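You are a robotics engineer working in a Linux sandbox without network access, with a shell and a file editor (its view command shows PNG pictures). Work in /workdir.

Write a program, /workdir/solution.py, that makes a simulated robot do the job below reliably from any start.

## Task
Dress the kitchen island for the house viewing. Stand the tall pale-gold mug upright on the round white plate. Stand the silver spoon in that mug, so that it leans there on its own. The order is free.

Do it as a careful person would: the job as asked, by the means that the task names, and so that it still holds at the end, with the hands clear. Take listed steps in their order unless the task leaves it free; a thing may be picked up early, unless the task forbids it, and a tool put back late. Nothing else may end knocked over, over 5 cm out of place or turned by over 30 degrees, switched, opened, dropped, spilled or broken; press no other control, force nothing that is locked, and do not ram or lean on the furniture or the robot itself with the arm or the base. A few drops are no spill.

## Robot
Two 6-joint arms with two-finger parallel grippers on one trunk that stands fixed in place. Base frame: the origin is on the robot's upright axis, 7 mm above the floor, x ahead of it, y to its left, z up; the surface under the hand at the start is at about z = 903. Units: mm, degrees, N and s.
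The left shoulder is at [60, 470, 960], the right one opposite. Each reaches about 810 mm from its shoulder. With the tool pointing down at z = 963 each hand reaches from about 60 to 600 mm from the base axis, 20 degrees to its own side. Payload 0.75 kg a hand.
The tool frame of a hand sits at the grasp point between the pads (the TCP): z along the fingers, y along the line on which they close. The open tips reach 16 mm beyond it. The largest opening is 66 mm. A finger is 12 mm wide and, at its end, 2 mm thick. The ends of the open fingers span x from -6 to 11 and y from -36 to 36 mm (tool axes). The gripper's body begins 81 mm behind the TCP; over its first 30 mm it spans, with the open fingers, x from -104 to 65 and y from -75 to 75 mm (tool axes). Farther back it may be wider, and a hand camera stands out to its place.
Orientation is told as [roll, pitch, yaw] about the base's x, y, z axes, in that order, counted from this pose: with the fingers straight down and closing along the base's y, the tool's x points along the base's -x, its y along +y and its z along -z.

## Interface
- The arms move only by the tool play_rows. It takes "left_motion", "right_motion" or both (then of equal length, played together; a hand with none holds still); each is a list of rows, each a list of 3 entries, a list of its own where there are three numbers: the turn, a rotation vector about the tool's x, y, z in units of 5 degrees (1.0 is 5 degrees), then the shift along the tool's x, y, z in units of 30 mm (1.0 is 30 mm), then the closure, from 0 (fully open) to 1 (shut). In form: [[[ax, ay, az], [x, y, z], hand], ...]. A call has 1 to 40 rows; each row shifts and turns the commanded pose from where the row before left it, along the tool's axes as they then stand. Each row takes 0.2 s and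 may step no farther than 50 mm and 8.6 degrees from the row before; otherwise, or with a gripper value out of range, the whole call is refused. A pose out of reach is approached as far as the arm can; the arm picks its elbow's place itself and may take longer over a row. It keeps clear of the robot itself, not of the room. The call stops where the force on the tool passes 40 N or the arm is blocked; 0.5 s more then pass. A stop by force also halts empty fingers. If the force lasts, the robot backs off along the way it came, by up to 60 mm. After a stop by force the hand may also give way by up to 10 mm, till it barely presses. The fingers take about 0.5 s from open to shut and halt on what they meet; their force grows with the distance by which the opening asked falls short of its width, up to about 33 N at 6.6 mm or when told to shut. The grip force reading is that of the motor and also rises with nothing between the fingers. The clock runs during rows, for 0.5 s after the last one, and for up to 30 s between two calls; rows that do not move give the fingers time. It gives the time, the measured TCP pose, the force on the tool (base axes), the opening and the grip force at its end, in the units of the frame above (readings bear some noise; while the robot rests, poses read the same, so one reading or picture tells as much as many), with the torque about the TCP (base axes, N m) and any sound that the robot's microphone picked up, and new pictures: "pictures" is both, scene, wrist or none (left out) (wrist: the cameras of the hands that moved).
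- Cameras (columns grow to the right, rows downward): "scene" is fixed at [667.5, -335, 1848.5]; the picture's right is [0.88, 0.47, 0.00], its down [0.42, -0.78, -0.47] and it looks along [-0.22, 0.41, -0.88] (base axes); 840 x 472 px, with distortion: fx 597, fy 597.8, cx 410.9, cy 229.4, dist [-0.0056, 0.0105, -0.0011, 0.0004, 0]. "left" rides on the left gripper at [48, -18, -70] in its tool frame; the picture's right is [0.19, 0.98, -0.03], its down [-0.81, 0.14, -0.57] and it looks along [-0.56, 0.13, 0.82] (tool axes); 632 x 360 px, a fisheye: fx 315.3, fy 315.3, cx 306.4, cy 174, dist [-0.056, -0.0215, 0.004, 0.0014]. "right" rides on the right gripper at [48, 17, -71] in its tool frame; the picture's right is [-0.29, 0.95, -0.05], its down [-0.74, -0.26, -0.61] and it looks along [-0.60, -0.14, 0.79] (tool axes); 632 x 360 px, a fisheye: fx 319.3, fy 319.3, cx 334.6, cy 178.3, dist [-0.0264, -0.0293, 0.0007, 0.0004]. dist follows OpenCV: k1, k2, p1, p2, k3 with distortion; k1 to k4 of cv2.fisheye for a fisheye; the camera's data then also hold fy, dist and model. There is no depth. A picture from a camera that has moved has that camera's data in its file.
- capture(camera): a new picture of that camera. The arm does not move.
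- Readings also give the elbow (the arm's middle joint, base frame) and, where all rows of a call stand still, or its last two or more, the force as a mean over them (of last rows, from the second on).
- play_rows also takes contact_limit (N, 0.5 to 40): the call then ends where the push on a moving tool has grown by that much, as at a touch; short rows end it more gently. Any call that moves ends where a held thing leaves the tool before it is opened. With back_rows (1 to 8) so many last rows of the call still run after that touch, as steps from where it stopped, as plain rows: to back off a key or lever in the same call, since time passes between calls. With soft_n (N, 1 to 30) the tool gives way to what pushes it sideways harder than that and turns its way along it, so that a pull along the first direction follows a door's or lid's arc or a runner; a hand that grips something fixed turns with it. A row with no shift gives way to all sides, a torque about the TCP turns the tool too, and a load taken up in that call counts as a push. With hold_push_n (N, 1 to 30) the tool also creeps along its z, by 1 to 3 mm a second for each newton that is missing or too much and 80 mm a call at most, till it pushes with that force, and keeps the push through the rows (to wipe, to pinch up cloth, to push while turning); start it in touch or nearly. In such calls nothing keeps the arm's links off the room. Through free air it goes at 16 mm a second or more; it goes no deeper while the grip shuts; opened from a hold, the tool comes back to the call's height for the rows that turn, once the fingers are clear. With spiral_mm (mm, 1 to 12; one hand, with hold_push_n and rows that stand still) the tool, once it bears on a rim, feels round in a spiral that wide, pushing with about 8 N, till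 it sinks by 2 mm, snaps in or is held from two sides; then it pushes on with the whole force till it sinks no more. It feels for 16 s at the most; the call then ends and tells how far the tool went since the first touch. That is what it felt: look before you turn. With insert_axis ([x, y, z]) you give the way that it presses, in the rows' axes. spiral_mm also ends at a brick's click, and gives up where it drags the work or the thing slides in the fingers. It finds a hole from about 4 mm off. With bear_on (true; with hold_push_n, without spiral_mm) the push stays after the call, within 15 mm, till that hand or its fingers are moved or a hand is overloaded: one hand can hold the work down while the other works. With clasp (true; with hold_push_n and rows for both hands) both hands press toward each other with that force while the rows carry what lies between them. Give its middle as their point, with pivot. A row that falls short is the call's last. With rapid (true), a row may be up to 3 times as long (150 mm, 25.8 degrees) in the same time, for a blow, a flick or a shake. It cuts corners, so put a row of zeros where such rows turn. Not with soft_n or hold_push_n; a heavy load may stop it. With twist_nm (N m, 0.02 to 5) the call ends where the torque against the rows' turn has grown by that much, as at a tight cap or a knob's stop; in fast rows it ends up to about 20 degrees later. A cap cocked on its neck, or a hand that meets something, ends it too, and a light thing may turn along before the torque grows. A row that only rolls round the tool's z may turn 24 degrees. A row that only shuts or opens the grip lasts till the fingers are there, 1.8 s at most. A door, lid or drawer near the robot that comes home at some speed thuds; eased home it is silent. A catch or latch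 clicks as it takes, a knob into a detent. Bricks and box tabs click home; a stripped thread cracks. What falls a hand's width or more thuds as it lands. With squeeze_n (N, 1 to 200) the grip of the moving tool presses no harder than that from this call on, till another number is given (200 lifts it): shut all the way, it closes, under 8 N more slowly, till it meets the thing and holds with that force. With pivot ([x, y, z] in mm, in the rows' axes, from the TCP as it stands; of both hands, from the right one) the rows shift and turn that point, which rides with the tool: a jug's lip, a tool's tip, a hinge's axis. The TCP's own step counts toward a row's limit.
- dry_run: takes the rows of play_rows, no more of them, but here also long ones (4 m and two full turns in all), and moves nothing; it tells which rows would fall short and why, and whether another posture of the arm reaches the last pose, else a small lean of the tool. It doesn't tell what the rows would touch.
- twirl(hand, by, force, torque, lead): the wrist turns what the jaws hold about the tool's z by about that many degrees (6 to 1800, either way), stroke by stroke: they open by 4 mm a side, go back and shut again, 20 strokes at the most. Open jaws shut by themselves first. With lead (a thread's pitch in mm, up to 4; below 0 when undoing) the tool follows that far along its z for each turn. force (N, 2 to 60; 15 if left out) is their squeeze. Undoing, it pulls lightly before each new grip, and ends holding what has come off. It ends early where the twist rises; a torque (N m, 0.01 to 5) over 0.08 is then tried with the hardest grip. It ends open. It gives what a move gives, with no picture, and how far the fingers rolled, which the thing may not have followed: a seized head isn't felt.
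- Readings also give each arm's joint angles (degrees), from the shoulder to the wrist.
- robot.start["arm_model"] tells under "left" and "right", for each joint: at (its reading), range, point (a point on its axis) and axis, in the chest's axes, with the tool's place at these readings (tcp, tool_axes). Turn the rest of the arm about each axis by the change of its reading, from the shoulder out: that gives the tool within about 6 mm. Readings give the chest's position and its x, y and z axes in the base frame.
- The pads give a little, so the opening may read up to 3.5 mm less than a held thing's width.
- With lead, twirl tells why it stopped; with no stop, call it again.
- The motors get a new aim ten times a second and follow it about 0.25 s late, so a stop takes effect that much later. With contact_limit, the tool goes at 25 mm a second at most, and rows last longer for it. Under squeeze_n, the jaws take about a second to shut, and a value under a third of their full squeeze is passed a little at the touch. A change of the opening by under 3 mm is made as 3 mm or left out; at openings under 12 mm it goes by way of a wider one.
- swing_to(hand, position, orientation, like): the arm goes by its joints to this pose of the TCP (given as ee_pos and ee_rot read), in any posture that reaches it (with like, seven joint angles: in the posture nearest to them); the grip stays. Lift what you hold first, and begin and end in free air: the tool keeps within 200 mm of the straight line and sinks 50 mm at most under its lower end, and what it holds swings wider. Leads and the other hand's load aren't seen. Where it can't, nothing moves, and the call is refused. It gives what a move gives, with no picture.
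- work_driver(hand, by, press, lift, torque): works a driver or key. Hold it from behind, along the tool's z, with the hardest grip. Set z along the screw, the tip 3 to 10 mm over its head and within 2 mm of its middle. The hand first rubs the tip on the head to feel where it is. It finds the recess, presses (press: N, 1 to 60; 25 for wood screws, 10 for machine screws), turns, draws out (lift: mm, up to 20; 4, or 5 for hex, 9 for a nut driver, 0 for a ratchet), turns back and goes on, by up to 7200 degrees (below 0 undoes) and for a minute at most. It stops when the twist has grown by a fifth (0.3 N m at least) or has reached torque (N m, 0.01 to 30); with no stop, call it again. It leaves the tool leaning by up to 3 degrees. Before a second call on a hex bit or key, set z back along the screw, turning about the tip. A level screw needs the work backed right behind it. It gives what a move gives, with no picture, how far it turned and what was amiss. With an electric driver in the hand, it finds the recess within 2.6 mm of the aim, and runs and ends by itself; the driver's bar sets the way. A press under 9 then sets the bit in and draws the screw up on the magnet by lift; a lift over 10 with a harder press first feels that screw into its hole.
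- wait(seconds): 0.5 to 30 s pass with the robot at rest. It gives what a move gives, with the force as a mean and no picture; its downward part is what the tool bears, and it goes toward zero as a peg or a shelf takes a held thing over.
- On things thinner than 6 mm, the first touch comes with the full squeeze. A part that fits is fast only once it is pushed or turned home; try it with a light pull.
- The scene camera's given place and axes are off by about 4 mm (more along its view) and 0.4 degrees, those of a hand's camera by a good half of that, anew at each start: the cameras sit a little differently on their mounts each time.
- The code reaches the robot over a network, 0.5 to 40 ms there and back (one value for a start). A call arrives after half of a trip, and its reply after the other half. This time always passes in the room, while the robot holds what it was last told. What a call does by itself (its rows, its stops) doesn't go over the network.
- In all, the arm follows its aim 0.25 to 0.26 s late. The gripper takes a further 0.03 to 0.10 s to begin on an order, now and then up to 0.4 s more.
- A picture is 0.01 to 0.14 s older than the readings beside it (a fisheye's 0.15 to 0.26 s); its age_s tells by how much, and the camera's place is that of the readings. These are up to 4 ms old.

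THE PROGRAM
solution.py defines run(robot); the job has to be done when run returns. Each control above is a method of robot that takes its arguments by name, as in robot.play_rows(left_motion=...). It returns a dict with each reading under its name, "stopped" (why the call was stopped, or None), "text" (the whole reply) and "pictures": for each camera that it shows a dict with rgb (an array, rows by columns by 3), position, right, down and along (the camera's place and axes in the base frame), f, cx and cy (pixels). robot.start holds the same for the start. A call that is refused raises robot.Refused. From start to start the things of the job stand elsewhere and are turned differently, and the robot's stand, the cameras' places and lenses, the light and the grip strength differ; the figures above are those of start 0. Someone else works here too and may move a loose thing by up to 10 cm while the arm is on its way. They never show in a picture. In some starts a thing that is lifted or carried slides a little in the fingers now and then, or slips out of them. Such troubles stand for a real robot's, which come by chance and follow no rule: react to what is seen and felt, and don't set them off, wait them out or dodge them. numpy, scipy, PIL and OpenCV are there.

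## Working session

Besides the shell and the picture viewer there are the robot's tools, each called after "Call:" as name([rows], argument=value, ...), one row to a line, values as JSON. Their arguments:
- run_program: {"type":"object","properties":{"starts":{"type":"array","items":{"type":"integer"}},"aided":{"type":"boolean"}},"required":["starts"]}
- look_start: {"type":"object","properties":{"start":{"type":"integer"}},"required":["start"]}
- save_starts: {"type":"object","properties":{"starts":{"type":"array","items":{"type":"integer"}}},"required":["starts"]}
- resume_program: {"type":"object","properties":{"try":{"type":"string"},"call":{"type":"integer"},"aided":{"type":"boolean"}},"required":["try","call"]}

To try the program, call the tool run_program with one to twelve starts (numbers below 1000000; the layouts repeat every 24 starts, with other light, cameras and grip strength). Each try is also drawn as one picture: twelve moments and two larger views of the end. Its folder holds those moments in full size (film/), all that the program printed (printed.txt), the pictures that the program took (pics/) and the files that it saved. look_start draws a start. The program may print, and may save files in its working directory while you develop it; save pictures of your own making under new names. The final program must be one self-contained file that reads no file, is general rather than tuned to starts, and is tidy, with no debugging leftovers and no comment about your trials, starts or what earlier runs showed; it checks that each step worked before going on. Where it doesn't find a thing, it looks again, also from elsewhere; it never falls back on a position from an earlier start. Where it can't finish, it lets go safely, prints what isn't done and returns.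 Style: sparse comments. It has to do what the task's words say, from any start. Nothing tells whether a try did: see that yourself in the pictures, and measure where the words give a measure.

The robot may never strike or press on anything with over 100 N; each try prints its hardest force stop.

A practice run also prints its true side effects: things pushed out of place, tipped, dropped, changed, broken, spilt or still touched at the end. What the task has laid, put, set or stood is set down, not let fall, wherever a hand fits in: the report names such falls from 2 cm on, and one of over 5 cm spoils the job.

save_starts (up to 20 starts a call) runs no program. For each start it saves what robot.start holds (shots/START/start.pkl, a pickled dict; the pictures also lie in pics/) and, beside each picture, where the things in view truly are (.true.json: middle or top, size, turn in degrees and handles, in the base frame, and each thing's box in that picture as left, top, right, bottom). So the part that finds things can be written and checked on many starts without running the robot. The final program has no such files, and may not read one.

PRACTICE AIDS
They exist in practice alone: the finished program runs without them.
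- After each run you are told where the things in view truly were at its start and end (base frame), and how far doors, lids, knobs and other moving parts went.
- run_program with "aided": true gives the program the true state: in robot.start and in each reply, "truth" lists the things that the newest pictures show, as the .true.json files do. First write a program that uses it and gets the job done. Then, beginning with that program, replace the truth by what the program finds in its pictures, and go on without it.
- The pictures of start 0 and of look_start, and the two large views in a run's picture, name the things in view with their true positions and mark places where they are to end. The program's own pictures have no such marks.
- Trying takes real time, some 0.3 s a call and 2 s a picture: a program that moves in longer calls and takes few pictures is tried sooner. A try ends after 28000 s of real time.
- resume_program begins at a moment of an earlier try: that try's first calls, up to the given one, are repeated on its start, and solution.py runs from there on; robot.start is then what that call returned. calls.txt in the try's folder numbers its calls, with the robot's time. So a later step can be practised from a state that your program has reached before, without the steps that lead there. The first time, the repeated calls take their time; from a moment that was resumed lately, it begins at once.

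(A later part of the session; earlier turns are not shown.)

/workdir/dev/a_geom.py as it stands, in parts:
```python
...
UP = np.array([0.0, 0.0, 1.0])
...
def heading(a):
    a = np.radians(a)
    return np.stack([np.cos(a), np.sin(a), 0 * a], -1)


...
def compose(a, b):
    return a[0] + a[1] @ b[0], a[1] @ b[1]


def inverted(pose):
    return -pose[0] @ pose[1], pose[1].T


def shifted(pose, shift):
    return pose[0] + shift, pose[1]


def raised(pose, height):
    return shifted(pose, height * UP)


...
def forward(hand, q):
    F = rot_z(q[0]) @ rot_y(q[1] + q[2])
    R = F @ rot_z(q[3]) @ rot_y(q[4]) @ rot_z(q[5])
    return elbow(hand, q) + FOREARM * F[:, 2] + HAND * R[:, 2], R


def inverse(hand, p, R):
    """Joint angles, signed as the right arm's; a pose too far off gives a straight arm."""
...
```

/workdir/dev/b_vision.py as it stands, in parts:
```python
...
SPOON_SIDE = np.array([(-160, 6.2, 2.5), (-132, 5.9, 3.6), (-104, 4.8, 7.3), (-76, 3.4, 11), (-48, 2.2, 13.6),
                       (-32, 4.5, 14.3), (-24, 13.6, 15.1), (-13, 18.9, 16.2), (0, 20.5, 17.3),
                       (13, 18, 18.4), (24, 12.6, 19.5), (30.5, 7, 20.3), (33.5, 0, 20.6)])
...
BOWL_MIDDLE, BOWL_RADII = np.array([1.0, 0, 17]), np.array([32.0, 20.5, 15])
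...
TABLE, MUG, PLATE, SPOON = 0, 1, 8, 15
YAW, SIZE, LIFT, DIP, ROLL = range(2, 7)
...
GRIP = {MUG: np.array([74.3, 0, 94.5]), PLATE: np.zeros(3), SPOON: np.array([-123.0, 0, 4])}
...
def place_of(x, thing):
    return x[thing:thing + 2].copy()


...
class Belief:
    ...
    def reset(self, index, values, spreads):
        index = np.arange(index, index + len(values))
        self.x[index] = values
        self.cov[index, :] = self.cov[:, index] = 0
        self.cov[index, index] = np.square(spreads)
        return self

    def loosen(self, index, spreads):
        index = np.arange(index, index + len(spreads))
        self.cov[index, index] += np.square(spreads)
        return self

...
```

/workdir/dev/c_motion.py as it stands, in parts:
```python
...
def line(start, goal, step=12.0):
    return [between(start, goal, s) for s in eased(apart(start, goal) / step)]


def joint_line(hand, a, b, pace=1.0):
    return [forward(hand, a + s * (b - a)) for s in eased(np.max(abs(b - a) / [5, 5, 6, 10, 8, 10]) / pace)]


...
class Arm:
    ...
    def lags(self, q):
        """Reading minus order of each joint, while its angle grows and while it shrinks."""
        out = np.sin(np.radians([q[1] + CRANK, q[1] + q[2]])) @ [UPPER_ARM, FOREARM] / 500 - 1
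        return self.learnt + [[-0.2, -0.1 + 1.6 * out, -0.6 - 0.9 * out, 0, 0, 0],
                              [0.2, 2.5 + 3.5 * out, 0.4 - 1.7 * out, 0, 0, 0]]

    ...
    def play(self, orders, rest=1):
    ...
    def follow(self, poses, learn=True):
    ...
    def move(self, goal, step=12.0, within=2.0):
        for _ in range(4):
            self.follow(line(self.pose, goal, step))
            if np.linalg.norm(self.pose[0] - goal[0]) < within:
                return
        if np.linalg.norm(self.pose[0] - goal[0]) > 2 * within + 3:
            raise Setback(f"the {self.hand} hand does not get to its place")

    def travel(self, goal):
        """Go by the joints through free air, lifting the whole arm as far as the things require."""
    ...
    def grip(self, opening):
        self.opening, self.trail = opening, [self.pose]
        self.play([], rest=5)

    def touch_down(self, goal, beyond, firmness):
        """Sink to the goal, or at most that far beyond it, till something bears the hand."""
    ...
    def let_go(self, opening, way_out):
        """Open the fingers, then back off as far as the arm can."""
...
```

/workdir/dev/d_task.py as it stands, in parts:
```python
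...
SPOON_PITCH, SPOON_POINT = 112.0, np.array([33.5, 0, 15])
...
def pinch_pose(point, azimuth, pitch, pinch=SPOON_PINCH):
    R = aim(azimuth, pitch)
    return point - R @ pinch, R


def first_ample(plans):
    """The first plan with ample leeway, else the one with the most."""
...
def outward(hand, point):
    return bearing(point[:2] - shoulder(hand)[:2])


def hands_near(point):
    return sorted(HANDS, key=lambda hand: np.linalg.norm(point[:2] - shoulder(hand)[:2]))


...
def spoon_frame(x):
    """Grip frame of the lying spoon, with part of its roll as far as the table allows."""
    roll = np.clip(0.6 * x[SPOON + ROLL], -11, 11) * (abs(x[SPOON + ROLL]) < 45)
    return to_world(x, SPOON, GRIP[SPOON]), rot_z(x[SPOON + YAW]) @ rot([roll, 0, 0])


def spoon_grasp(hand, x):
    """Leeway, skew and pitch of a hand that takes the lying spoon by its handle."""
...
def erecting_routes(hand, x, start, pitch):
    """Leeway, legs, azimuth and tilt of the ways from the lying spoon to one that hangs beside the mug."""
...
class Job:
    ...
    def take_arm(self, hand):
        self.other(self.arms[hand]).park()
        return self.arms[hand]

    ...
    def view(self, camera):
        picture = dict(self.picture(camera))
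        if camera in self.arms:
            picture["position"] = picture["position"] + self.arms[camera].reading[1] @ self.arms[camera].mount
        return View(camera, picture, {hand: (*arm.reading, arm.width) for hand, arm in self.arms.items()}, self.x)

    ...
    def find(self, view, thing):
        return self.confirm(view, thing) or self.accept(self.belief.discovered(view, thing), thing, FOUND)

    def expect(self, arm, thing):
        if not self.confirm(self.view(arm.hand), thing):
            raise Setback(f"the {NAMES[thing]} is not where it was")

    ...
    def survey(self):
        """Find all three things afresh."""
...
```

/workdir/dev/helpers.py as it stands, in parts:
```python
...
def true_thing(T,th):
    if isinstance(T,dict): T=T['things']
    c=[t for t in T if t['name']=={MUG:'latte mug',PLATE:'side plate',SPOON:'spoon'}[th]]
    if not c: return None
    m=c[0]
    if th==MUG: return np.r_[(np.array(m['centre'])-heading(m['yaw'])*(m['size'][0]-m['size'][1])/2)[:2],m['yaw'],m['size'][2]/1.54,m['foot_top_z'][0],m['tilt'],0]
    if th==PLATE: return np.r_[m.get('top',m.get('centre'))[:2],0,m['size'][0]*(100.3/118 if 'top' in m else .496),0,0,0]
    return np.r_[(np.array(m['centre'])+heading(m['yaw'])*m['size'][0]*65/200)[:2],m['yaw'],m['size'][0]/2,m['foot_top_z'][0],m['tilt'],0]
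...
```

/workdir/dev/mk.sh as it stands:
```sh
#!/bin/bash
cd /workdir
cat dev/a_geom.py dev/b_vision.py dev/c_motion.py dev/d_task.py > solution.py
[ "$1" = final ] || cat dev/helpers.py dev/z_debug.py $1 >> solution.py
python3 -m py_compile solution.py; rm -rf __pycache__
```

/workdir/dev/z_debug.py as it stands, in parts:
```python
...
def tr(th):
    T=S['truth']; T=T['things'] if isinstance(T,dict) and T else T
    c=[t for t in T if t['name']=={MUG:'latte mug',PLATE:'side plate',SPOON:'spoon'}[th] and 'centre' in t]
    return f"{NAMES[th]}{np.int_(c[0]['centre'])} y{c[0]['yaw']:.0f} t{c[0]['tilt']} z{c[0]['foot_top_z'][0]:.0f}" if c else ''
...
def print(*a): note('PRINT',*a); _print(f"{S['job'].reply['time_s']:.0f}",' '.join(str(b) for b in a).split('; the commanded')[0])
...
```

```bash
cd /workdir && cat dev/x1.py dev/x2.py; for r in runs/01[4-9]* runs/02*; do if [ -f $r/log.txt ]; then awk -v r=$r '/== stand_spoon/{s=1} /== move_mug/{s=0} s&&/fit spoon/{f=$0} s&&/touch/{t=$NF} s&&/grip (left|right) 0 /{sub(/.*fit spoon/,"",f); sub(/tab.*hand/,"",f); g=$0; sub(/mug.*spoon/,"",g); print r, g, "touch",t, f} s&&/STOPPED/{print "    ",substr($0,1,90)}' $r/log.txt | sed 's/  */ /g'; fi; done
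```

```text
def _run(robot):
    j=Job(robot); j.survey(); arm=j.arms['right']
    cfgs=[(-125,200,92,5),(-118,200,100,15),(-110,200,100,15),(-125,200,110,25),(-132,200,100,15),(-118,200,92,5)]
    for station,sq,pitch,level in cfgs:
      try:
        t=true_thing(S['truth'],SPOON); j.belief.reset(SPOON,t[:4],[2,2,1,.5]); GRIP[SPOON][0]=station
        if t[5]>20: break
        def grasp(): return pinch_pose(to_world(j.x, SPOON, GRIP[SPOON]), j.x[SPOON + YAW] + 180, pitch)
        arm.closure=0
        arm.travel(raised((grasp()[0]+60*heading(t[2]),grasp()[1]),90)); j.confirm(j.view('right'),SPOON)
        arm.closure=.4
        arm.move(raised(grasp(),40),within=5); j.belief.loosen(28,.2*Belief.HAND_SPREAD)
        if not j.confirm(j.view('right'),SPOON): print('moved'); continue
        arm.touch_down(grasp(),28); arm.grip(0,sq); w=arm.width; f=j.reply['right_finger_force']
        point=arm.pose[0]+arm.pose[1]@SPOON_PINCH; az=wrap(t[2]+180); out=[]
        def T(): out.append(int(true_thing(S['truth'],SPOON)[5]))
        T()
        route=[pinch_pose(point+s*300*UP,az+s*(0-az),pitch+s*(level-pitch)) for s in eased(22)]
        stage='erect'; arm.follow(route); T(); j.view('scene')
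        stage='move'; a=arm.pose
        arm.follow(line(a,(a[0]+[60,120,0],rot_z(15)@a[1]),22));T(); arm.follow(line(arm.pose,a,22));T()
        stage='wait'; arm.play([],rest=20);T()
        stage='lay'
        arm.follow(line(arm.pose,pinch_pose(point+200*UP+100*heading(t[2]),az+30,level+25)))
        arm.follow([pinch_pose(point+(12+(1-s)*188)*UP+100*heading(t[2])*(1-s),az+30*(1-s),level+25+s*(pitch-level-25)) for s in eased(18)]);T()
        arm.grip(40); arm.follow(line(arm.pose,raised(arm.pose,80)))
        print(station,sq,'held',w,f,out)
      except Setback as e:
        print(station,sq,'LOST',w,f,out,stage,str(e)[8:60]); arm.grip(60); arm.park()
def _run(robot):
    j=Job(robot); j.survey(); arm=j.arms['right']
    cfgs=[(-118,r) for r in (0,8,-8,16,-16,24,-24,0)]
    for station,roll in cfgs:
      try:
        t=true_thing(S['truth'],SPOON); j.belief.reset(SPOON,t[:4],[2,2,1,.5]); GRIP[SPOON][0]=station
        def grasp():
            R=rot(roll*heading(t[2]))@aim(j.x[SPOON + YAW] + 180, 97)
            return to_world(j.x, SPOON, GRIP[SPOON])-R@SPOON_PINCH,R
        arm.closure=0
        arm.travel(raised((grasp()[0]+60*heading(t[2]),grasp()[1]),90)); v=j.view('right'); j.confirm(v,SPOON); j.confirm(v,PLATE)
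        arm.closure=.4
        arm.move(raised(grasp(),40),within=5); j.belief.loosen(28,.2*Belief.HAND_SPREAD)
        if not j.confirm(j.view('right'),SPOON) and np.linalg.norm(true_thing(S['truth'],SPOON)[:2]-t[:2])>5: print('moved'); continue
        arm.closure=.68
        arm.touch_down(grasp(),28); j.view('right')
        arm.grip(0); out=[]
        def T(): out.append((int(true_thing(S['truth'],SPOON)[5]),arm.width))
        T(); j.view('right')
        for n in (5,10,20,40): arm.play([],rest=n);T()
        a=arm.pose
        arm.follow(line(arm.pose,raised(a,15)))
        for n in (20,40): arm.play([],rest=n);T()
        j.view('right')
        arm.follow(line(arm.pose,raised(a,2)))
        arm.grip(40); arm.follow(line(arm.pose,raised(arm.pose,80)))
        print(roll,t[5],j.x[31:34],out)
      except Setback as e:
        print(roll,t[5],'LOST',out,str(e)[8:60]); arm.grip(60); arm.follow(line(arm.pose,raised(arm.pose,80)))
runs/014_start0 [ 103.6 #49] grip right 0 12.2 32.5 [ 507 -109 912] y89 t4 z901 touch 15.3 0.76 OK [508.6 -49.9 89.9 95.4 0. 0. 0. ] [ 1.4 8.8 13.5 2. -0.2 -2.1]
runs/014_start3 [ 110.5 #53] grip right 0 11.8 32.7 [ 464 -265 919] y89 t0 z910 touch 6.3 0.73 OK [ 468.3 -205.1 92.1 93.1 0. 0. 0. ] [10.5 2.7 4.6 -0.1 -2.7 4.7]
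runs/015_start0 [ 109.9 #56] grip right 0 12.3 33.0 [ 504 -108 912] y90 t3 z902 touch 5.1 0.53 OK [509.1 -51.1 89.9 99. 0. 0. 0. ] [ 0.8 2.2 6.2 1.1 -0.5 -1.3]
runs/015_start12 [ 106.5 #50] grip right 0 10.5 32.9 [ 499 -212 920] y87 t3 z910 touch 21.1 0.7 OK [ 495. -155.9 88.4 90.4 0. 0. 0. ] [-3.4 7. 12.7 -1.1 1.4 -0.4]
runs/015_start13 [ 83.9 #48] grip left 0 12.2 19.5 [518 277 922] y96 t1 z912 touch 15.6 0.7 OK [504.3 340.5 95.7 96.3 0. 0. 0. ] [-8.3 14.1 9.5 1.5 1.2 1.5]
 [ 96.7 #54] STOPPED stopped in row 19 (left hand): the held thing left the tool; the comm
runs/015_start2 [ 163.6 #87] grip right 0 10.9 33.0 [ 556 -387 917] y89 t2 z907 touch -1.1 0.58 OK [ 549.2 -316.6 88.7 94.4 0. 0. 0. ] [-6. 7.8 2.3 -2. 0.2 2.3]
 [ 163.6 #89] STOPPED stopped in row 15 (right hand): the held thing left the tool; the com
runs/015_start2 [ 193.3 #102] grip right 0 10.6 33.2 [ 549 -406 917] y101 t17 z902 touch 6.6 0.77 OK [ 526.5 -342.4 102.6 88.5 0. 0. 0. ] [-7.1 15.5 8.5 1.4 0.7 3.2]
 [ 193.3 #104] STOPPED stopped in row 30 (right hand): the held thing left the tool; the co
runs/015_start2 [ 221.1 #114] grip right 0 0.0 25.9 [ 525 -588 916] y154 t14 z903 touch 18.7 0.69 OK [ 464.7 -553. 156.2 87.5 0. 0. 0. ] [-14.9 15.1 7.4 1.5 0.2 1.2]
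runs/015_start2 [ 247.9 #127] grip right 0 0.0 25.7 [ 525 -588 916] y154 t14 z903 touch 23.6 0.74 OK [ 464.7 -553.9 156.2 87.8 0. 0. 0. ] [-13.6 13.4 7. 1.6 0.4 1.2]
runs/015_start21 [ 175.5 #89] grip right 0 11.4 30.9 [ 497 -319 913] y90 t3 z903 touch -2.0 0.67 OK [ 491.7 -261.2 92.7 88.2 0. 0. 0. ] [ 1.2 10.3 -0.1 -4.1 3.8 2.1]
 [ 195.3 #99] STOPPED stopped in row 14 (right hand): the held thing left the tool; the com
runs/015_start3 [ 109.7 #53] grip right 0 11.9 32.8 [ 463 -265 919] y89 t1 z909 touch 8.1 0.66 OK [ 467.9 -205. 92. 93.2 0. 0. 0. ] [10.4 2.4 6.3 0.8 -2.5 4.8]
runs/015_start8 [ 53.5 #20] grip right 0 10.7 21.4 [ 495 -291 918] y90 t1 z910 touch 8.0 0.71 OK [ 489.2 -229.4 91.3 92.1 0. 0. 0. ] [-1.9 1.6 5.1 2. 1.4 -0. ]
runs/022_start0 [ 144.4 #59] grip right 0 11.2 32.9 [ 508 -109 912] y89 t1 z902 touch 8.3 0.68 OK [510.9 -54.9 90.3 96.2 -0. 0.5 1.1] [ 5. 0.9 11.4 0.4 -0.5 -2. ]
runs/022_start13 [ 112.4 #59] grip left 0 11.1 20.1 [520 277 922] y97 t2 z912 touch 4.0 0.79 OK [507.2 334.9 96.3 95. -0.1 1.1 9.3] [-4.2 6.4 -1.6 0.9 0. 1.3]
 [ 119.0 #62] STOPPED stopped in row 18 (left hand): the held thing left the tool; the comm
runs/022_start13 [ 180.3 #86] grip left 0 11.6 20.2 [507 298 922] y108 t11 z908 touch 7.8 0.69 OK [483.7 344.7 109.2 95.4 0. 0.4 -2.6] [-5.8 0.1 4.5 -0.6 0.5 0.7]
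 [ 187.0 #89] STOPPED stopped in row 20 (left hand): the held thing left the tool; the comm
runs/022_start13 [ 238.0 #110] grip left 0 1.6 20.2 [467 193 927] y90 t98 z897 touch 4.9 0.66 OK [445.9 253.2 93.3 95.8 -0. 0.6 12.3] [-3.9 8. -0.6 1.5 0.1 1.8]
runs/022_start3 [ 185.6 #77] grip right 0 10.7 33.3 [ 461 -263 919] y89 t2 z909 touch -2.1 0.63 OK [ 475.8 -199.9 85.5 93.1 -0.1 0.2 0.2] [ 4.3 6.8 -2. -0.5 -1.8 -2. ]
runs/022_start8 [ 291.6 #112] grip right 0 9.4 21.3 [ 495 -292 918] y92 t1 z909 touch 3.3 0.89 OK [ 489.5 -233.3 92.5 88.9 0. 0.6 13.8] [ 1. 2.2 0.2 1. 0.5 -1.3]
runs/022_start8 [ 413.9 #152] grip right 0 9.6 21.0 [ 498 -293 918] y92 t2 z909 touch 6.6 0.8 OK [ 493.7 -233.4 92.5 88.7 -0. 0.8 13.4] [ 2. 2.9 2.7 1.6 0.6 -1.5]
runs/022_start8 [ 526.8 #187] grip right 0 9.6 20.7 [ 497 -290 918] y95 t1 z909 touch 5.4 0.8 OK [ 489.2 -231.3 94.7 89. -0. 0.6 15.4] [ 1.3 3.5 1. 0.8 0.7 -1.4]
```

```bash
cd /workdir && sed -n 55,64p runs/022_start13/calls.txt | cut -c1-200; cat > solution.py <<'EOF'
import numpy as np
def sp(r):
    T=r['truth']; T=T['things'] if isinstance(T,dict) else T
    t=[t for t in T if t['name']=='spoon'][0]
    return t
def run(robot):
    print(sp(robot.start), robot.start['left_ee_rot'], robot.start['left_width'])
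    def go(shift,c,n=1):
        r=robot.play_rows(left_motion=[[[0,0,0],[s/30/n for s in shift],c]]*n)
        t=sp(r); print(r['time_s'],r['left_width'],r['left_finger_force'],r['left_ee_pos'][2],t['centre'],t['yaw'],t['tilt'],t['foot_top_z'],r['stopped'])
    go([0,0,0],1,5)
    for i in range(6): go([0,0,0],1,5)
    go([0,0,-28],1,7)
    for i in range(12): go([0,0,0],1,2)
EOF
```

```text
55 106.6 s play_rows
56 108.0 s play_rows
57 109.3 s play_rows
58 110.6 s play_rows
59 112.4 s play_rows
60 114.5 s play_rows
61 119.0 s play_rows
62 123.7 s play_rows
63 125.4 s play_rows
64 129.0 s play_rows
```

Call:
resume_program(try="022_start13", call=58, aided=true)

```text
start 13: the program ran to its end; ended at 135 s after 20 calls; force stops 0; side effects: dessert spoon is still touched; picture: runs/023_start13/film.png
truly, at the start (base frame, mm): latte mug middle [482.0, 663.0, 990.0], turned 95.0 degrees; side plate top [690.0, 448.0, 919.0], turned -34.0 degrees; spoon middle [518.0, 277.0, 921.0], turned 95.0 degrees; gold mug top [483.0, 645.0, 920.0], turned 95.0 degrees
truly, at the end (base frame, mm): latte mug middle [692.0, 463.0, 996.0], turned 77.0 degrees; spoon middle [520.0, 277.0, 929.0], turned 97.0 degrees; side plate middle [690.0, 448.0, 923.0], turned -34.0 degrees; middle island unit drawer middle [507.0, 472.0, 790.0], slid to 0.0 (shut 0.0, open 475.0); far island unit drawer middle [559.0, -81.0, 790.0], slid to 0.0 (shut 0.0, open 475.0)
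truly, parts that move: middle island unit drawer slides from 0 (shut) to 475 (open) mm: 0 at the start, 0 to 0 on the way, 0 at the end; near island unit drawer slides from 0 (shut) to 475 (open) mm: 0 at the start, 0 to 0 on the way, 0 at the end; far island unit drawer slides from 0 (shut) to 475 (open) mm: 0 at the start, 0 to 0 on the way, 0 at the end
{'name': 'spoon', 'centre': [518.0, 277.0, 921.0], 'size': [195.0, 41.0, 18.0], 'yaw': 95.0, 'tilt': 0, 'foot_top_z': [912.0, 931.0], 'handles': [[521.0, 250.0, 921.0]]} [-5.1, 4.9, -85.5] 26.5
112.4 11.1 20.0 928.7 [520.0, 277.0, 922.0] 97.0 2 [912.0, 932.0] None
113.9 11.1 20.1 928.7 [520.0, 277.0, 922.0] 97.0 2 [912.0, 932.0] None
115.4 11.1 19.8 928.7 [520.0, 277.0, 922.0] 97.0 2 [912.0, 932.0] None
117.0 11.1 20.4 928.7 [520.0, 278.0, 922.0] 97.0 2 [912.0, 932.0] None
118.5 11.1 20.2 928.7 [520.0, 278.0, 922.0] 97.0 2 [912.0, 932.0] None
120.0 11.1 20.3 928.7 [520.0, 278.0, 922.0] 97.0 2 [912.0, 932.0] None
121.6 11.1 20.3 928.7 [520.0, 278.0, 922.0] 97.0 2 [912.0, 932.0] None
123.7 10.8 19.6 943.9 [520.0, 277.0, 929.0] 97.0 7 [908.0, 950.0] None
124.6 10.8 20.2 944.2 [520.0, 277.0, 929.0] 97.0 7 [908.0, 950.0] None
125.6 10.8 20.0 944.2 [520.0, 277.0, 929.0] 97.0 7 [908.0, 951.0] None
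126.5 10.8 19.9 944.2 [520.0, 277.0, 929.0] 97.0 7 [908.0, 951.0] None
127.4 10.8 20.1 944.2 [520.0, 277.0, 929.0] 97.0 7 [908.0, 951.0] None
128.4 10.8 20.1 944.2 [520.0, 277.0, 929.0] 97.0 7 [908.0, 951.0] None
129.3 10.8 19.2 944.2 [520.0, 277.0, 929.0] 97.0 7 [908.0, 951.0] None
130.2 10.8 19.9 944.2 [520.0, 277.0, 929.0] 97.0 7 [908.0, 951.0] None
131.2 10.8 20.0 944.2 [520.0, 277.0, 929.0] 97.0 7 [908.0, 951.0] None
132.1 10.8 19.5 944.2 [520.0, 277.0, 929.0] 97.0 7 [908.0, 951.0] None
133.1 10.8 20.4 944.2 [520.0, 277.0, 929.0] 97.0 7 [908.0, 951.0] None
134.0 10.8 20.2 944.2 [520.0, 277.0, 929.0] 97.0 7 [908.0, 951.0] None
134.9 10.8 19.9 944.2 [520.0, 277.0, 929.0] 97.0 7 [908.0, 951.0] None
```

```bash
cd /workdir && cat > solution.py <<'EOF'
import numpy as np
def sp(r):
    T=r['truth']; T=T['things'] if isinstance(T,dict) else T
    t=[t for t in T if t['name']=='spoon'][0]
    return t
def run(robot):
    print(sp(robot.start), robot.start['left_ee_rot'], robot.start['left_width'])
    def go(shift,c,n=1):
        r=robot.play_rows(left_motion=[[[0,0,0],[s/30/n for s in shift],c]]*n)
        t=sp(r); print(r['time_s'],r['left_width'],r['left_finger_force'],r['left_ee_pos'][2],t['centre'],t['yaw'],t['tilt'],t['foot_top_z'],r['stopped'])
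    for i in range(12): go([0,0,0],1,1)
EOF
```

```text
(no output)
```

Call:
resume_program(try="022_start13", call=60, aided=true)

```text
start 13: the program ran to its end; ended at 123 s after 12 calls; force stops 0; side effects: dessert spoon is still touched; picture: runs/024_start13/film.png
truly, at the start (base frame, mm): latte mug middle [482.0, 663.0, 990.0], turned 95.0 degrees; side plate top [690.0, 448.0, 919.0], turned -34.0 degrees; spoon middle [518.0, 277.0, 921.0], turned 95.0 degrees; gold mug top [483.0, 645.0, 920.0], turned 95.0 degrees
truly, at the end (base frame, mm): latte mug middle [692.0, 463.0, 996.0], turned 77.0 degrees; spoon middle [523.0, 277.0, 928.0], turned 97.0 degrees; side plate middle [690.0, 448.0, 923.0], turned -34.0 degrees; far island unit drawer middle [559.0, -81.0, 790.0], slid to 0.0 (shut 0.0, open 475.0)
truly, parts that move: far island unit drawer slides from 0 (shut) to 475 (open) mm: 0 at the start, 0 to 0 on the way, 0 at the end
{'name': 'spoon', 'centre': [523.0, 277.0, 928.0], 'size': [195.0, 41.0, 18.0], 'yaw': 97.0, 'tilt': 7, 'foot_top_z': [908.0, 948.0], 'handles': [[526.0, 250.0, 931.0]]} [-4.2, 4.7, -84.9] 10.8
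115.2 10.8 20.6 942.3 [523.0, 277.0, 928.0] 97.0 7 [908.0, 948.0] None
116.0 10.8 19.7 942.3 [523.0, 277.0, 928.0] 97.0 7 [908.0, 948.0] None
116.7 10.8 20.0 942.3 [523.0, 277.0, 928.0] 97.0 7 [908.0, 948.0] None
117.4 10.8 19.5 942.3 [523.0, 277.0, 928.0] 97.0 7 [908.0, 948.0] None
118.2 10.8 20.3 942.3 [523.0, 277.0, 928.0] 97.0 7 [908.0, 948.0] None
118.9 10.8 19.3 942.3 [523.0, 277.0, 928.0] 97.0 7 [908.0, 948.0] None
119.6 10.8 20.2 942.3 [523.0, 277.0, 928.0] 97.0 7 [908.0, 949.0] None
120.4 10.8 19.8 942.3 [523.0, 277.0, 928.0] 97.0 7 [908.0, 949.0] None
121.1 10.8 20.1 942.3 [523.0, 277.0, 928.0] 97.0 7 [908.0, 949.0] None
121.8 10.8 20.1 942.3 [523.0, 277.0, 928.0] 97.0 7 [908.0, 949.0] None
122.6 10.8 20.1 942.3 [523.0, 277.0, 928.0] 97.0 7 [908.0, 949.0] None
123.3 10.8 20.1 942.3 [523.0, 277.0, 928.0] 97.0 7 [908.0, 949.0] None
```

```bash
cd /workdir && sed -i 's/for i in range(12): go(\[0,0,0\],1,1)/for i in range(4): go([0,0,0],1,20)/' solution.py; tail -2 solution.py
```

```text
        t=sp(r); print(r['time_s'],r['left_width'],r['left_finger_force'],r['left_ee_pos'][2],t['centre'],t['yaw'],t['tilt'],t['foot_top_z'],r['stopped'])
    for i in range(4): go([0,0,0],1,20)
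```

Call:
resume_program(try="022_start13", call=60, aided=true)

```text
start 13: the program ran to its end; ended at 133 s after 4 calls; force stops 0; side effects: dessert spoon is still touched; picture: runs/025_start13/film.png
truly, at the start (base frame, mm): latte mug middle [482.0, 663.0, 990.0], turned 95.0 degrees; side plate top [690.0, 448.0, 919.0], turned -34.0 degrees; spoon middle [518.0, 277.0, 921.0], turned 95.0 degrees; gold mug top [483.0, 645.0, 920.0], turned 95.0 degrees
truly, at the end (base frame, mm): latte mug middle [692.0, 463.0, 996.0], turned 77.0 degrees; spoon middle [523.0, 277.0, 928.0], turned 97.0 degrees; side plate middle [690.0, 448.0, 923.0], turned -34.0 degrees; far island unit drawer middle [559.0, -81.0, 790.0], slid to 0.0 (shut 0.0, open 475.0)
truly, parts that move: far island unit drawer slides from 0 (shut) to 475 (open) mm: 0 at the start, 0 to 0 on the way, 0 at the end
{'name': 'spoon', 'centre': [523.0, 277.0, 928.0], 'size': [195.0, 41.0, 18.0], 'yaw': 97.0, 'tilt': 7, 'foot_top_z': [908.0, 948.0], 'handles': [[526.0, 250.0, 931.0]]} [-4.2, 4.7, -84.9] 10.8
119.0 10.8 20.6 942.3 [523.0, 277.0, 928.0] 97.0 7 [908.0, 948.0] None
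123.6 10.8 19.7 942.3 [523.0, 277.0, 928.0] 97.0 7 [908.0, 949.0] None
128.1 10.8 20.0 942.3 [523.0, 277.0, 928.0] 97.0 7 [908.0, 949.0] None
132.6 10.8 19.5 942.3 [523.0, 277.0, 928.0] 97.0 7 [908.0, 949.0] None
```

```bash
cd /workdir && ls runs/022_start13/film runs/022_start13/pics | head -30; cat dev/vt.py dev/tools.py; cat > /tmp/a.py <<'EOF'
import sys; sys.path.insert(0,'/workdir/dev')
from vt import *
V=pickle.load(open('runs/022_start13/views.pkl','rb'))
for i,w in enumerate(V): print(i,w['name'],w['by'],end='; ')
x=V[16]['fits'][-1][1] if 0 else [w for w in V[:18] if w['by']=='expect'][-1]['fits'][-1][1]
print(x[:22])
m,skew,pitch=spoon_grasp('left',x); print(m,skew,pitch)
start=compose(spoon_frame(x),pinch_pose(0,180+skew,pitch))
r=first_ample(erecting_routes('left',x,start,pitch)); print(r[0],r[2:])
hold=pinch_pose(0,180+skew,pitch)
for p in r[1][0]+r[1][1][::3]:
    f=compose(p,inverted(hold)); print(p[0],np.int_(inverse('left',*p)),'bowl',f[0]+f[1]@(BOWL_MIDDLE-15*UP-GRIP[SPOON]),'point',f[0]+f[1]@(SPOON_POINT-GRIP[SPOON]),'y',p[1][:,1]*10)
EOF
python3 /tmp/a.py
```

```text
runs/022_start13/film:
00_0s.png
01_28s.png
02_46s.png
03_62s.png
04_82s.png
05_101s.png
06_125s.png
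07_148s.png
08_192s.png
09_231s.png
10_262s.png
11_306s.png

runs/022_start13/pics:
000_left.json
000_left.png
000_right.json
000_right.png
000_scene.json
000_scene.png
001_left.json
001_left.png
002_right.json
002_right.png
006_scene.json
006_scene.png
008_left.json
008_left.png
011_left.json
import sys,pickle,json,time
sys.path.insert(0,'/workdir/dev')
exec(open('/workdir/dev/a_geom.py').read()+open('/workdir/dev/b_vision.py').read()+open('/workdir/dev/c_motion.py').read()+open('/workdir/dev/d_task.py').read())
exec(open('/workdir/dev/helpers.py').read())
from tools import tile
import numpy as np, cv2, pickle, json, glob
def project(c,P):
    P=np.atleast_2d(P)-c['position']; A=np.array([c['right'],c['down'],c['along']]); Q=P@A.T
    k=c['dist']
    if c['model']=='fisheye':
        r=np.hypot(Q[:,0],Q[:,1])+1e-9; t=np.arctan2(r,Q[:,2]); d=t*(1+k[0]*t**2+k[1]*t**4+k[2]*t**6+k[3]*t**8)
        x,y=Q[:,0]*d/r,Q[:,1]*d/r
    else:
        a,b=Q[:,0]/Q[:,2],Q[:,1]/Q[:,2]; r2=a*a+b*b; g=1+k[0]*r2+k[1]*r2**2+k[4]*r2**3
        x=a*g+2*k[2]*a*b+k[3]*(r2+2*a*a); y=b*g+k[2]*(r2+2*b*b)+2*k[3]*a*b
    return np.c_[c['f']*x+c['cx'],c['fy']*y+c['cy']]
def tile(ims,n,size=None):
    if size is None: size=(ims[0].shape[1],ims[0].shape[0])
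    ims=[cv2.resize(i,size,interpolation=cv2.INTER_AREA if i.shape[1]>size[0] else cv2.INTER_CUBIC) for i in ims]
    while len(ims)%n: ims.append(np.zeros_like(ims[0]))
    return np.vstack([np.hstack(ims[i:i+n]) for i in range(0,len(ims),n)])
0 scene survey; 1 left look_into_mug; 2 left expect; 3 left expect; 4 left expect; 5 left take_mug; 6 scene sight; 7 scene sight; 8 scene survey; 9 left look_into_mug; 10 left stand_spoon; 11 left expect; 12 left expect; 13 scene survey; 14 left look_into_mug; 15 left search; 16 left search; 17 left stand_spoon; 18 left expect; 19 left expect; 20 scene survey; 21 left look_into_mug; 22 left stand_spoon; 23 left expect; 24 left expect; 25 scene sight; 26 scene sight; 27 left dip_spoon; 28 scene survey; 29 left look_into_mug; [906.5 682.3 447.4  76.4  99.5   6.5   0.    0.  684.6 448.5  -0.  106.4   0.    0.    0.  507.2 334.9  96.3  95.   -0.1   1.1   9.3]
10.251522554452713 -24 96.0
11.681171925752324 (np.float64(-32.0805321566844), 10)
[519.6 214.3 957. ] [-29  42  45   2  98  78] bowl [506.  341.6 940.7] point [503.7 374.1 953.5] y [ 9.5 -3.1 -0.9]
[518.4 213.2 959.3] [-29  42  44   1  98  78] bowl [505.2 340.3 941.5] point [503.1 373.  953.8] y [ 9.5 -3.1 -0.9]
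[516.4 211.3 963.1] [-29  41  44   0  98  79] bowl [503.8 338.1 942.6] point [502.1 371.  954.3] y [ 9.4 -3.2 -0.9]
[513.8 208.8 968.3] [-29  41  44  -1  99  79] bowl [501.9 335.  944.1] point [500.6 368.3 954.9] y [ 9.4 -3.3 -1. ]
[510.4 205.6 974.7] [-28  40  44  -3  99  80] bowl [499.3 330.9 946. ] point [498.5 364.6 955.5] y [ 9.3 -3.4 -1. ]
[506.5 201.8 982.1] [-28  39  44  -6 100  81] bowl [496.1 325.8 948.1] point [495.8 359.9 956. ] y [ 9.3 -3.6 -1. ]
[502.  197.4 990.5] [-28  39  44  -9 100  81] bowl [492.1 319.6 950.3] point [492.3 354.  956.5] y [ 9.2 -3.7 -1. ]
[497.2 192.5 999.7] [-27  38  45 -13 100  82] bowl [487.5 312.3 952.6] point [488.  347.  956.8] y [ 9.2 -3.8 -0.9]
[ 492.2  187.3 1009.3] [-26  36  45 -16 100  83] bowl [482.2 303.9 955. ] point [483.  338.8 956.9] y [ 9.2 -3.9 -0.8]
[ 487.   181.8 1019.3] [-26  35  47 -20  99  83] bowl [476.4 294.4 957.2] point [477.3 329.4 956.8] y [ 9.1 -4.  -0.7]
[ 482.   176.1 1029.3] [-25  34  48 -24  98  84] bowl [470.2 283.9 959.4] point [471.1 318.7 956.3] y [ 9.1 -4.1 -0.6]
[ 477.3  170.4 1039.1] [-24  32  50 -29  97  84] bowl [463.9 272.5 961.3] point [464.5 307.  955.6] y [ 9.1 -4.1 -0.4]
[ 473.1  165.  1048.5] [-24  30  53 -33  95  85] bowl [457.7 260.4 963.1] point [457.9 294.4 954.7] y [ 9.2 -4.  -0.2]
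[ 469.6  159.9 1057.3] [-23  29  56 -37  92  86] bowl [451.8 247.9 964.6] point [451.3 281.1 953.5] y [ 9.2 -3.9  0. ]
[ 467.   155.5 1065.3] [-22  27  60 -42  90  88] bowl [446.5 235.3 965.9] point [445.2 267.4 952.2] y [ 9.3 -3.6  0.2]
[ 465.3  151.9 1072.3] [-21  25  63 -46  87  89] bowl [442.1 222.8 967.1] point [439.9 253.7 950.8] y [ 9.4 -3.3  0.5]
[ 464.7  149.2 1078.4] [-20  23  67 -51  83  91] bowl [438.8 210.8 968. ] point [435.4 240.2 949.3] y [ 9.5 -3.   0.7]
[ 465.2  147.8 1083.5] [-20  21  71 -55  80  94] bowl [436.6 199.6 968.8] point [432.1 227.3 947.9] y [ 9.6 -2.5  0.9]
[ 466.7  147.6 1087.6] [-19  20  76 -60  77  96] bowl [435.8 189.5 969.5] point [429.9 215.4 946.7] y [ 9.7 -2.   1. ]
[ 469.1  148.8 1090.8] [-18  18  80 -64  74  99] bowl [436.2 180.8 970.2] point [429.1 204.7 945.6] y [ 9.8 -1.5  1.1]
[ 472.3  151.3 1093.1] [-17  17  84 -69  71 102] bowl [437.8 173.6 970.8] point [429.5 195.5 944.8] y [ 9.9 -0.9  1.2]
[ 476.1  155.1 1094.8] [-17  15  87 -74  68 104] bowl [440.5 168.2 971.5] point [431.  187.9 944.2] y [ 9.9 -0.2  1.2]
[ 480.4  160.2 1095.9] [-16  14  91 -79  66 107] bowl [444.1 164.4 972.2] point [433.4 182.1 943.9] y [9.9 0.4 1.2]
[ 484.8  166.3 1096.6] [-15  13  94 -83  63 110] bowl [448.3 162.3 972.9] point [436.5 177.9 943.9] y [9.9 1.1 1.1]
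[ 489.3  173.3 1096.9] [-14  12  97 -88  62 113] bowl [452.9 161.7 973.7] point [440.1 175.3 944.1] y [9.8 1.7 1. ]
[ 493.7  180.9 1097. ] [-14  11 100 -92  60 115] bowl [457.6 162.5 974.5] point [444.  174.2 944.5] y [9.7 2.3 0.9]
[ 497.7  188.8 1097. ] [-13  10 103 -96  58 118] bowl [462.2 164.4 975.4] point [447.9 174.3 945. ] y [9.5 2.9 0.8]
[ 501.3  196.8 1096.8] [-13   9 105 -99  57 120] bowl [466.6 167.1 976.2] point [451.6 175.3 945.7] y [9.4 3.4 0.6]
[ 504.5  204.5 1096.7] [ -12    9  107 -103   56  121] bowl [470.6 170.2 977. ] point [455.  177.  946.3] y [9.2 3.9 0.5]
[ 507.1  211.6 1096.5] [ -12    8  108 -105   55  123] bowl [474.  173.6 977.7] point [458.1 179.1 947. ] y [9.  4.3 0.4]
[ 509.2  218.  1096.3] [ -11    7  110 -108   54  124] bowl [476.9 176.9 978.3] point [460.6 181.3 947.7] y [8.9 4.6 0.2]
[ 510.8  223.3 1096.1] [ -11    7  111 -109   53  125] bowl [479.2 179.8 978.8] point [462.6 183.4 948.2] y [8.7 4.9 0.1]
[ 511.9  227.3 1096. ] [ -11    7  112 -111   53  125] bowl [480.8 182.1 979.2] point [464.  185.1 948.6] y [8.6 5.  0.1]
[ 512.6  229.8 1095.9] [ -11    6  112 -112   52  126] bowl [481.8 183.6 979.5] point [464.9 186.1 948.9] y [8.6 5.2 0. ]
[ 512.8  230.7 1095.9] [ -11    6  112 -112   52  126] bowl [482.1 184.1 979.5] point [465.2 186.5 949. ] y [8.5 5.2 0. ]
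[ 513.2  231.4 1096.6] [ -11    6  112 -112   52  126] bowl [482.7 184.7 980.3] point [465.7 187.1 949.7] y [8.5 5.2 0. ]
[ 518.   241.8 1106.4] [  -9    5  112 -112   52  125] bowl [490.1 193.  990.2] point [473.4 194.5 959.5] y [8.4 5.5 0. ]
[ 527.1  261.4 1125. ] [  -7    3  111 -113   50  124] bowl [ 504.4  209.1 1009.3] point [488.2 209.  978.3] y [8.  6.  0.1]
[ 539.   287.  1149.1] [  -5    2  110 -114   48  123] bowl [ 523.3  230.4 1034.2] point [ 507.9  228.3 1002.9] y [7.5 6.6 0.1]
[ 552.   314.9 1175.4] [  -2    0  108 -115   46  122] bowl [ 544.2  254.3 1061.8] point [ 529.8  250.2 1030.1] y [6.9 7.2 0.1]
[ 564.4  341.6 1200.7] [   0    0  105 -116   43  120] bowl [ 564.5  277.9 1088.5] point [ 551.3  271.9 1056.6] y [6.3 7.8 0.1]
[ 574.6  363.6 1221.5] [   1    0  102 -117   41  119] bowl [ 581.3  297.9 1110.7] point [ 569.3  290.4 1078.7] y [5.7 8.2 0. ]
[ 581.1  377.4 1234.6] [   2    0  100 -118   39  118] bowl [ 592.   310.7 1124.7] point [ 580.7  302.3 1092.7] y [5.4 8.4 0. ]
```

```bash
cd /workdir && cat > /tmp/a.py <<'EOF'
import sys; sys.path.insert(0,'/workdir/dev')
from vt import *
V=pickle.load(open('runs/022_start13/views.pkl','rb'))
x=V[12]['fits'][-1][1]
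open('dev/x3.py','w').write(f'X0=np.array({x.tolist()})\n'+'''
def _run(robot):
    j=Job(robot); S['job']=j; j.belief.x=X0; arm=j.arms['left']; arm.opening=0
    start=raised(arm.pose,-14); arm.order=forward('left',inverse('left',*arm.reading)-arm.lags(inverse('left',*arm.reading))[1])
    _, (turn, rise), azimuth, tilt = first_ample(erecting_routes(arm.hand, j.x, start, 96))
    route=line(arm.pose, turn[0], 6) + turn
    def T(): print(arm.width, tr(SPOON))
    for k in range(4):
        arm.follow(route); T()
        arm.follow(route[::-1]); T()
''')
EOF
python3 /tmp/a.py; dev/mk.sh dev/x3.py
```

```text
(no output)
```

Call:
resume_program(try="022_start13", call=61, aided=true)

```text
start 13: the program ran to its end; ended at 125 s after 3 calls; force stops 0; side effects: the hand isn't clear of dessert spoon; picture: runs/026_start13/film.png
truly, at the start (base frame, mm): latte mug middle [482.0, 663.0, 990.0], turned 95.0 degrees; side plate top [690.0, 448.0, 919.0], turned -34.0 degrees; spoon middle [518.0, 277.0, 921.0], turned 95.0 degrees; gold mug top [483.0, 645.0, 920.0], turned 95.0 degrees
truly, at the end (base frame, mm): latte mug middle [692.0, 463.0, 996.0], turned 77.0 degrees; spoon middle [524.0, 331.0, 922.0], turned 129.0 degrees; side plate middle [690.0, 448.0, 923.0], turned -34.0 degrees; far island unit drawer middle [559.0, -81.0, 790.0], slid to 0.0 (shut 0.0, open 475.0)
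truly, parts that move: far island unit drawer slides from 0 (shut) to 475 (open) mm: 0 at the start, 0 to 0 on the way, 0 at the end
CRASH Setback('stopped in row 24 (left hand): the held thing left the tool; the commanded pose is now the measured one') [('follow', 'self.play(orders)'), ('play', 'self.call("play_rows", **{self.hand + "_motion": rows[first:first + 40'), ('call', 'raise Setback(reply["stopped"] or f"a pose is out of the {self.hand} h')]
t 125.3 calls 3 views 0
```

```bash
cd /workdir && python3 - <<'EOF'
s=open('dev/x3.py').read()
s=s[:s.index('    def T()')]+'''
    def T():
        t=[t for t in S['truth'] if t['name']=='spoon'][0] if not isinstance(S['truth'],dict) else [t for t in S['truth']['things'] if t['name']=='spoon'][0]
        p,R=arm.pose; c=np.array(t['centre']); h=np.array(t['handles'][0])
        print(arm.width, j.reply['left_finger_force'], (c-p)@R,(h-p)@R,t['tilt'],t['foot_top_z'][0])
    for k in range(0,len(route),2):
        arm.follow(route[k:k+2]); T()
'''
open('dev/x3.py','w').write(s)
EOF
dev/mk.sh dev/x3.py
```

```text
(no output)
```

Call:
resume_program(try="022_start13", call=61, aided=true)

```text
start 13: the program ran to its end; ended at 124 s after 6 calls; force stops 0; side effects: none; picture: runs/027_start13/film.png
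truly, at the start (base frame, mm): latte mug middle [482.0, 663.0, 990.0], turned 95.0 degrees; side plate top [690.0, 448.0, 919.0], turned -34.0 degrees; spoon middle [518.0, 277.0, 921.0], turned 95.0 degrees; gold mug top [483.0, 645.0, 920.0], turned 95.0 degrees
truly, at the end (base frame, mm): latte mug middle [692.0, 463.0, 996.0], turned 77.0 degrees; spoon middle [518.0, 278.0, 922.0], turned 93.0 degrees; side plate middle [690.0, 448.0, 923.0], turned -34.0 degrees; far island unit drawer middle [559.0, -81.0, 790.0], slid to 0.0 (shut 0.0, open 475.0)
truly, parts that move: far island unit drawer slides from 0 (shut) to 475 (open) mm: 0 at the start, 0 to 0 on the way, 0 at the end
121 10.8 20.0 [60.9  3.6 12.6] [33.9  3.4  9.3] 2 911.0
122 10.8 20.2 [60.7  3.4 21.3] [34.   2.9 15.4] 10 906.0
123 10.8 19.6 [60.4  3.7 19.5] [33.7  3.  13.5] 10 907.0
CRASH Setback('stopped in row 3 (left hand): the held thing left the tool; the commanded pose is now the measured one') [('follow', 'self.play(orders)'), ('play', 'self.call("play_rows", **{self.hand + "_motion": rows[first:first + 40'), ('call', 'raise Setback(reply["stopped"] or f"a pose is out of the {self.hand} h')]
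t 124.4 calls 6 views 0
```

```bash
cd /workdir && cat > solution.py <<'EOF'
import numpy as np
def sp(r):
    T=r['truth']; T=T['things'] if isinstance(T,dict) else T
    t=[t for t in T if t['name']=='spoon'][0]
    return t
def run(robot):
    H='left' if robot.start['left_width']<20 else 'right'
    def go(shift,c,n=1):
        r=robot.play_rows(**{H+'_motion':[[[0,0,0],[s/30/n for s in shift],c]]*n},pictures='wrist')
        t=sp(r); print(r['time_s'],r[H+'_width'],r[H+'_finger_force'],r[H+'_ee_pos'][2],t['centre'],t['handles'][0],t['tilt'],t['foot_top_z'],r['stopped'])
        return r
    go([-30,0,-70],1,4)
    for i in range(12):
        if go([0,0,0],1,1)[H+'_width']<.5: break
EOF
```

```text
(no output)
```

Call:
resume_program(try="022_start13", call=61, aided=true)

```text
start 13: the program ran to its end; ended at 129 s after 13 calls; force stops 0; side effects: dessert spoon is still touched; picture: runs/028_start13/film.png
truly, at the start (base frame, mm): latte mug middle [482.0, 663.0, 990.0], turned 95.0 degrees; side plate top [690.0, 448.0, 919.0], turned -34.0 degrees; spoon middle [518.0, 277.0, 921.0], turned 95.0 degrees; gold mug top [483.0, 645.0, 920.0], turned 95.0 degrees
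truly, at the end (base frame, mm): latte mug middle [692.0, 463.0, 996.0], turned 77.0 degrees; spoon middle [519.0, 262.0, 942.0], turned 96.0 degrees; side plate middle [690.0, 448.0, 923.0], turned -34.0 degrees; far island unit drawer middle [559.0, -81.0, 790.0], slid to 0.0 (shut 0.0, open 475.0)
truly, parts that move: far island unit drawer slides from 0 (shut) to 475 (open) mm: 0 at the start, 0 to 0 on the way, 0 at the end
120.0 10.8 19.9 965.8 [518.0, 263.0, 940.0] [521.0, 237.0, 946.0] 16 [904.0, 975.0] None
120.7 10.8 20.1 968.1 [519.0, 262.0, 942.0] [522.0, 236.0, 949.0] 17 [904.0, 980.0] None
121.5 10.8 19.9 968.1 [519.0, 262.0, 942.0] [522.0, 236.0, 949.0] 17 [904.0, 980.0] None
122.2 10.8 20.4 968.1 [519.0, 262.0, 942.0] [522.0, 236.0, 949.0] 17 [904.0, 980.0] None
122.9 10.8 20.3 968.1 [519.0, 262.0, 942.0] [522.0, 236.0, 949.0] 17 [904.0, 980.0] None
123.7 10.8 20.4 968.1 [519.0, 262.0, 942.0] [522.0, 236.0, 949.0] 17 [904.0, 980.0] None
124.4 10.8 19.7 968.1 [519.0, 262.0, 942.0] [522.0, 236.0, 949.0] 17 [904.0, 980.0] None
125.2 10.8 19.9 968.1 [519.0, 262.0, 942.0] [522.0, 236.0, 949.0] 17 [904.0, 980.0] None
125.9 10.8 20.3 968.1 [519.0, 262.0, 942.0] [522.0, 236.0, 949.0] 17 [904.0, 980.0] None
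126.7 10.8 20.1 968.1 [519.0, 262.0, 942.0] [522.0, 236.0, 949.0] 17 [904.0, 980.0] None
127.4 10.8 20.1 968.1 [519.0, 262.0, 942.0] [522.0, 236.0, 949.0] 17 [904.0, 980.0] None
128.1 10.8 19.9 968.1 [519.0, 262.0, 942.0] [522.0, 236.0, 949.0] 17 [904.0, 980.0] None
128.9 10.8 20.0 968.1 [519.0, 262.0, 942.0] [522.0, 236.0, 949.0] 17 [904.0, 980.0] None
```

```bash
cd /workdir && cat > dev/x4.py <<'EOF'
CFGS=[(-123,112),(-104,112),(-90,112),(-104,96),(-112,112),(-104,120),(-138,100),(-123,96)]
def _run(robot):
    j=Job(robot); j.survey(); arm=j.take_arm(hands_near(place_of(j.x,SPOON))[0])
    for station,pitch in CFGS:
      out=[]; stage='take'; w=f=0
      try:
        j.view('scene'); t=true_thing(S['truth'],SPOON); j.belief.reset(SPOON,t[:3],[5,5,2]).loosen(SPOON+ROLL,[7]); GRIP[SPOON][:]=station,0,np.interp(station,SPOON_SIDE[:,0],SPOON_SIDE[:,2])
        hold=pinch_pose(0,180,pitch,np.array([3,0,18-GRIP[SPOON][2]]))
        G=lambda: compose(spoon_frame(j.x),hold)
        arm.travel(raised(G(),95)); j.find(j.view(arm.hand),SPOON)
        arm.opening=40; arm.move(raised(G(),42),within=6); j.expect(arm,SPOON)
        arm.opening=28; arm.touch_down(G(),26,10); arm.grip(0); w=arm.width; f=j.reply[arm.hand+'_finger_force']
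        start=arm.pose
        def T():
            T=S['truth']; t=[t for t in (T['things'] if isinstance(T,dict) else T) if t['name']=='spoon'][0]
            p,R=arm.pose; c=(np.array(t['centre'])-p)@R; out.append(f"{c[0]:.0f},{c[2]:.0f}/t{t['tilt']}")
        T()
        stage='lift'; up=shifted(start,60*UP-50*heading(outward(arm.hand,start[0])))
        arm.follow(line(start,raised(start,20),5)+line(raised(start,20),up,8)); T(); j.view(arm.hand)
        arm.play([],rest=10)
        point=start[0]
        erect=pinch_pose(point+200*UP,outward(arm.hand,point)-np.sign(inverse(arm.hand,*start)[5])*20,pitch-94)
        route=joint_line(arm.hand,inverse(arm.hand,*up),inverse(arm.hand,*erect),.5)
        for k in range(2):
            stage=f'erect{k}'; arm.follow(route); T()
            stage=f'lay{k}'; arm.follow(route[::-1]); T()
        stage='down'; arm.follow(line(arm.pose,raised(start,20),8)+line(raised(start,20),raised(start,2),5))
        print(station,pitch,'held',w,f,*out)
      except Setback as e:
        print(station,pitch,'LOST',w,f,*out,stage,str(e)[8:40])
      arm.let_go(40,70*UP)
EOF
dev/mk.sh dev/x4.py
```

```text
(no output)
```

Call:
run_program(starts=[8,3], aided=true)

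```text
start 8: the program ran to its end; ended at 527 s after 198 calls; force stops 0; side effects: none; picture: runs/029_start8/film.png
truly, at the start (base frame, mm): latte mug middle [486.0, 94.0, 980.0], turned 91.0 degrees; side plate top [681.0, -72.0, 916.0], turned -92.0 degrees; spoon middle [495.0, -292.0, 918.0], turned 91.0 degrees
truly, at the end (base frame, mm): latte mug middle [486.0, 94.0, 980.0], turned 91.0 degrees; side plate top [681.0, -72.0, 916.0], turned -92.0 degrees; spoon middle [434.0, -384.0, 918.0], turned 112.0 degrees; gold mug top [486.0, 78.0, 916.0], turned 91.0 degrees; side plate middle [681.0, -72.0, 920.0], turned -92.0 degrees
90 -123 112 held 9.8 21.0 54,27/t2 54,27/t0 60,25/t88 56,19/t8 60,24/t87 56,20/t8
154 -104 112 held 9.0 20.8 37,19/t0 37,19/t1 41,24/t95 38,20/t2 40,23/t94 38,20/t1
219 -90 112 held 7.8 21.0 26,12/t2 27,13/t2 27,19/t95 26,14/t3 27,19/t95 27,14/t3
290 -104 96 held 9.0 20.8 38,5/t0 38,5/t0 37,14/t95 39,6/t1 37,14/t95 38,6/t1
354 -112 112 held 9.3 21.4 42,23/t1 42,23/t2 49,26/t94 43,23/t1 49,25/t93 43,23/t1
416 -104 120 held 9.0 20.9 34,25/t2 35,25/t1 40,30/t95 34,25/t2 40,30/t95 35,26/t2
452 -138 100 LOST 10.9 20.6 68,20/t2 60,50/t25 erect0 in row 16 (right hand): the held
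522 -123 96 held 9.4 20.4 56,13/t21 57,16/t90 66,12/t99 57,13/t89 67,14/t99 58,13/t90
t 527.0 calls 198 views 34

start 3: the program ran to its end; ended at 411 s after 162 calls; force stops 1, the hardest at 46 N; side effects: none; picture: runs/029_start3/film.png
truly, at the start (base frame, mm): latte mug middle [469.0, 123.0, 987.0], turned 89.0 degrees; side plate top [543.0, -58.0, 916.0], turned 179.0 degrees; spoon middle [464.0, -265.0, 919.0], turned 89.0 degrees; gold mug top [469.0, 105.0, 917.0], turned 89.0 degrees; side plate middle [543.0, -58.0, 920.0], turned 179.0 degrees
truly, at the end (base frame, mm): latte mug middle [469.0, 123.0, 987.0], turned 89.0 degrees; side plate top [543.0, -58.0, 916.0], turned 179.0 degrees; spoon middle [533.0, -316.0, 920.0], turned 174.0 degrees; gold mug top [469.0, 105.0, 917.0], turned 89.0 degrees; side plate middle [543.0, -58.0, 920.0], turned 179.0 degrees
88 -123 112 held 10.7 33.0 53,40/t2 53,40/t1 64,28/t94 52,35/t8 59,29/t95 45,38/t4
99 -104 112 LOST 0 0 take n is not where it was
160 -90 112 held 8.8 32.9 24,25/t4 23,25/t4 30,17/t96 18,25/t1 30,16/t96 16,26/t5
226 -104 96 held 10.0 33.0 43,17/t2 42,18/t2 41,12/t102 29,24/t8 40,12/t102 29,24/t7
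287 -112 112 held 10.1 32.9 44,31/t3 42,34/t4 49,26/t98 42,35/t4 48,26/t98 35,36/t8
308 -104 120 LOST 0 0 take in row 1 (right hand): the force
371 -138 100 held 0.0 22.6 72,28/t2 81,95/t0 211,51/t0 87,99/t0 212,53/t0 90,97/t0
406 -123 96 LOST 10.6 33.0 58,23/t4 58,24/t3 erect0 in row 28 (right hand): the held
t 411.1 calls 162 views 32
```

```bash
cd /workdir && sed -i 's/^CFGS=.*/CFGS=[(-110,96),(-110,88),(-110,96),(-110,104),(-110,80),(-110,96)]/; s/for k in range(2)/for k in range(1)/' dev/x4.py && dev/mk.sh dev/x4.py
```

```text
(no output)
```

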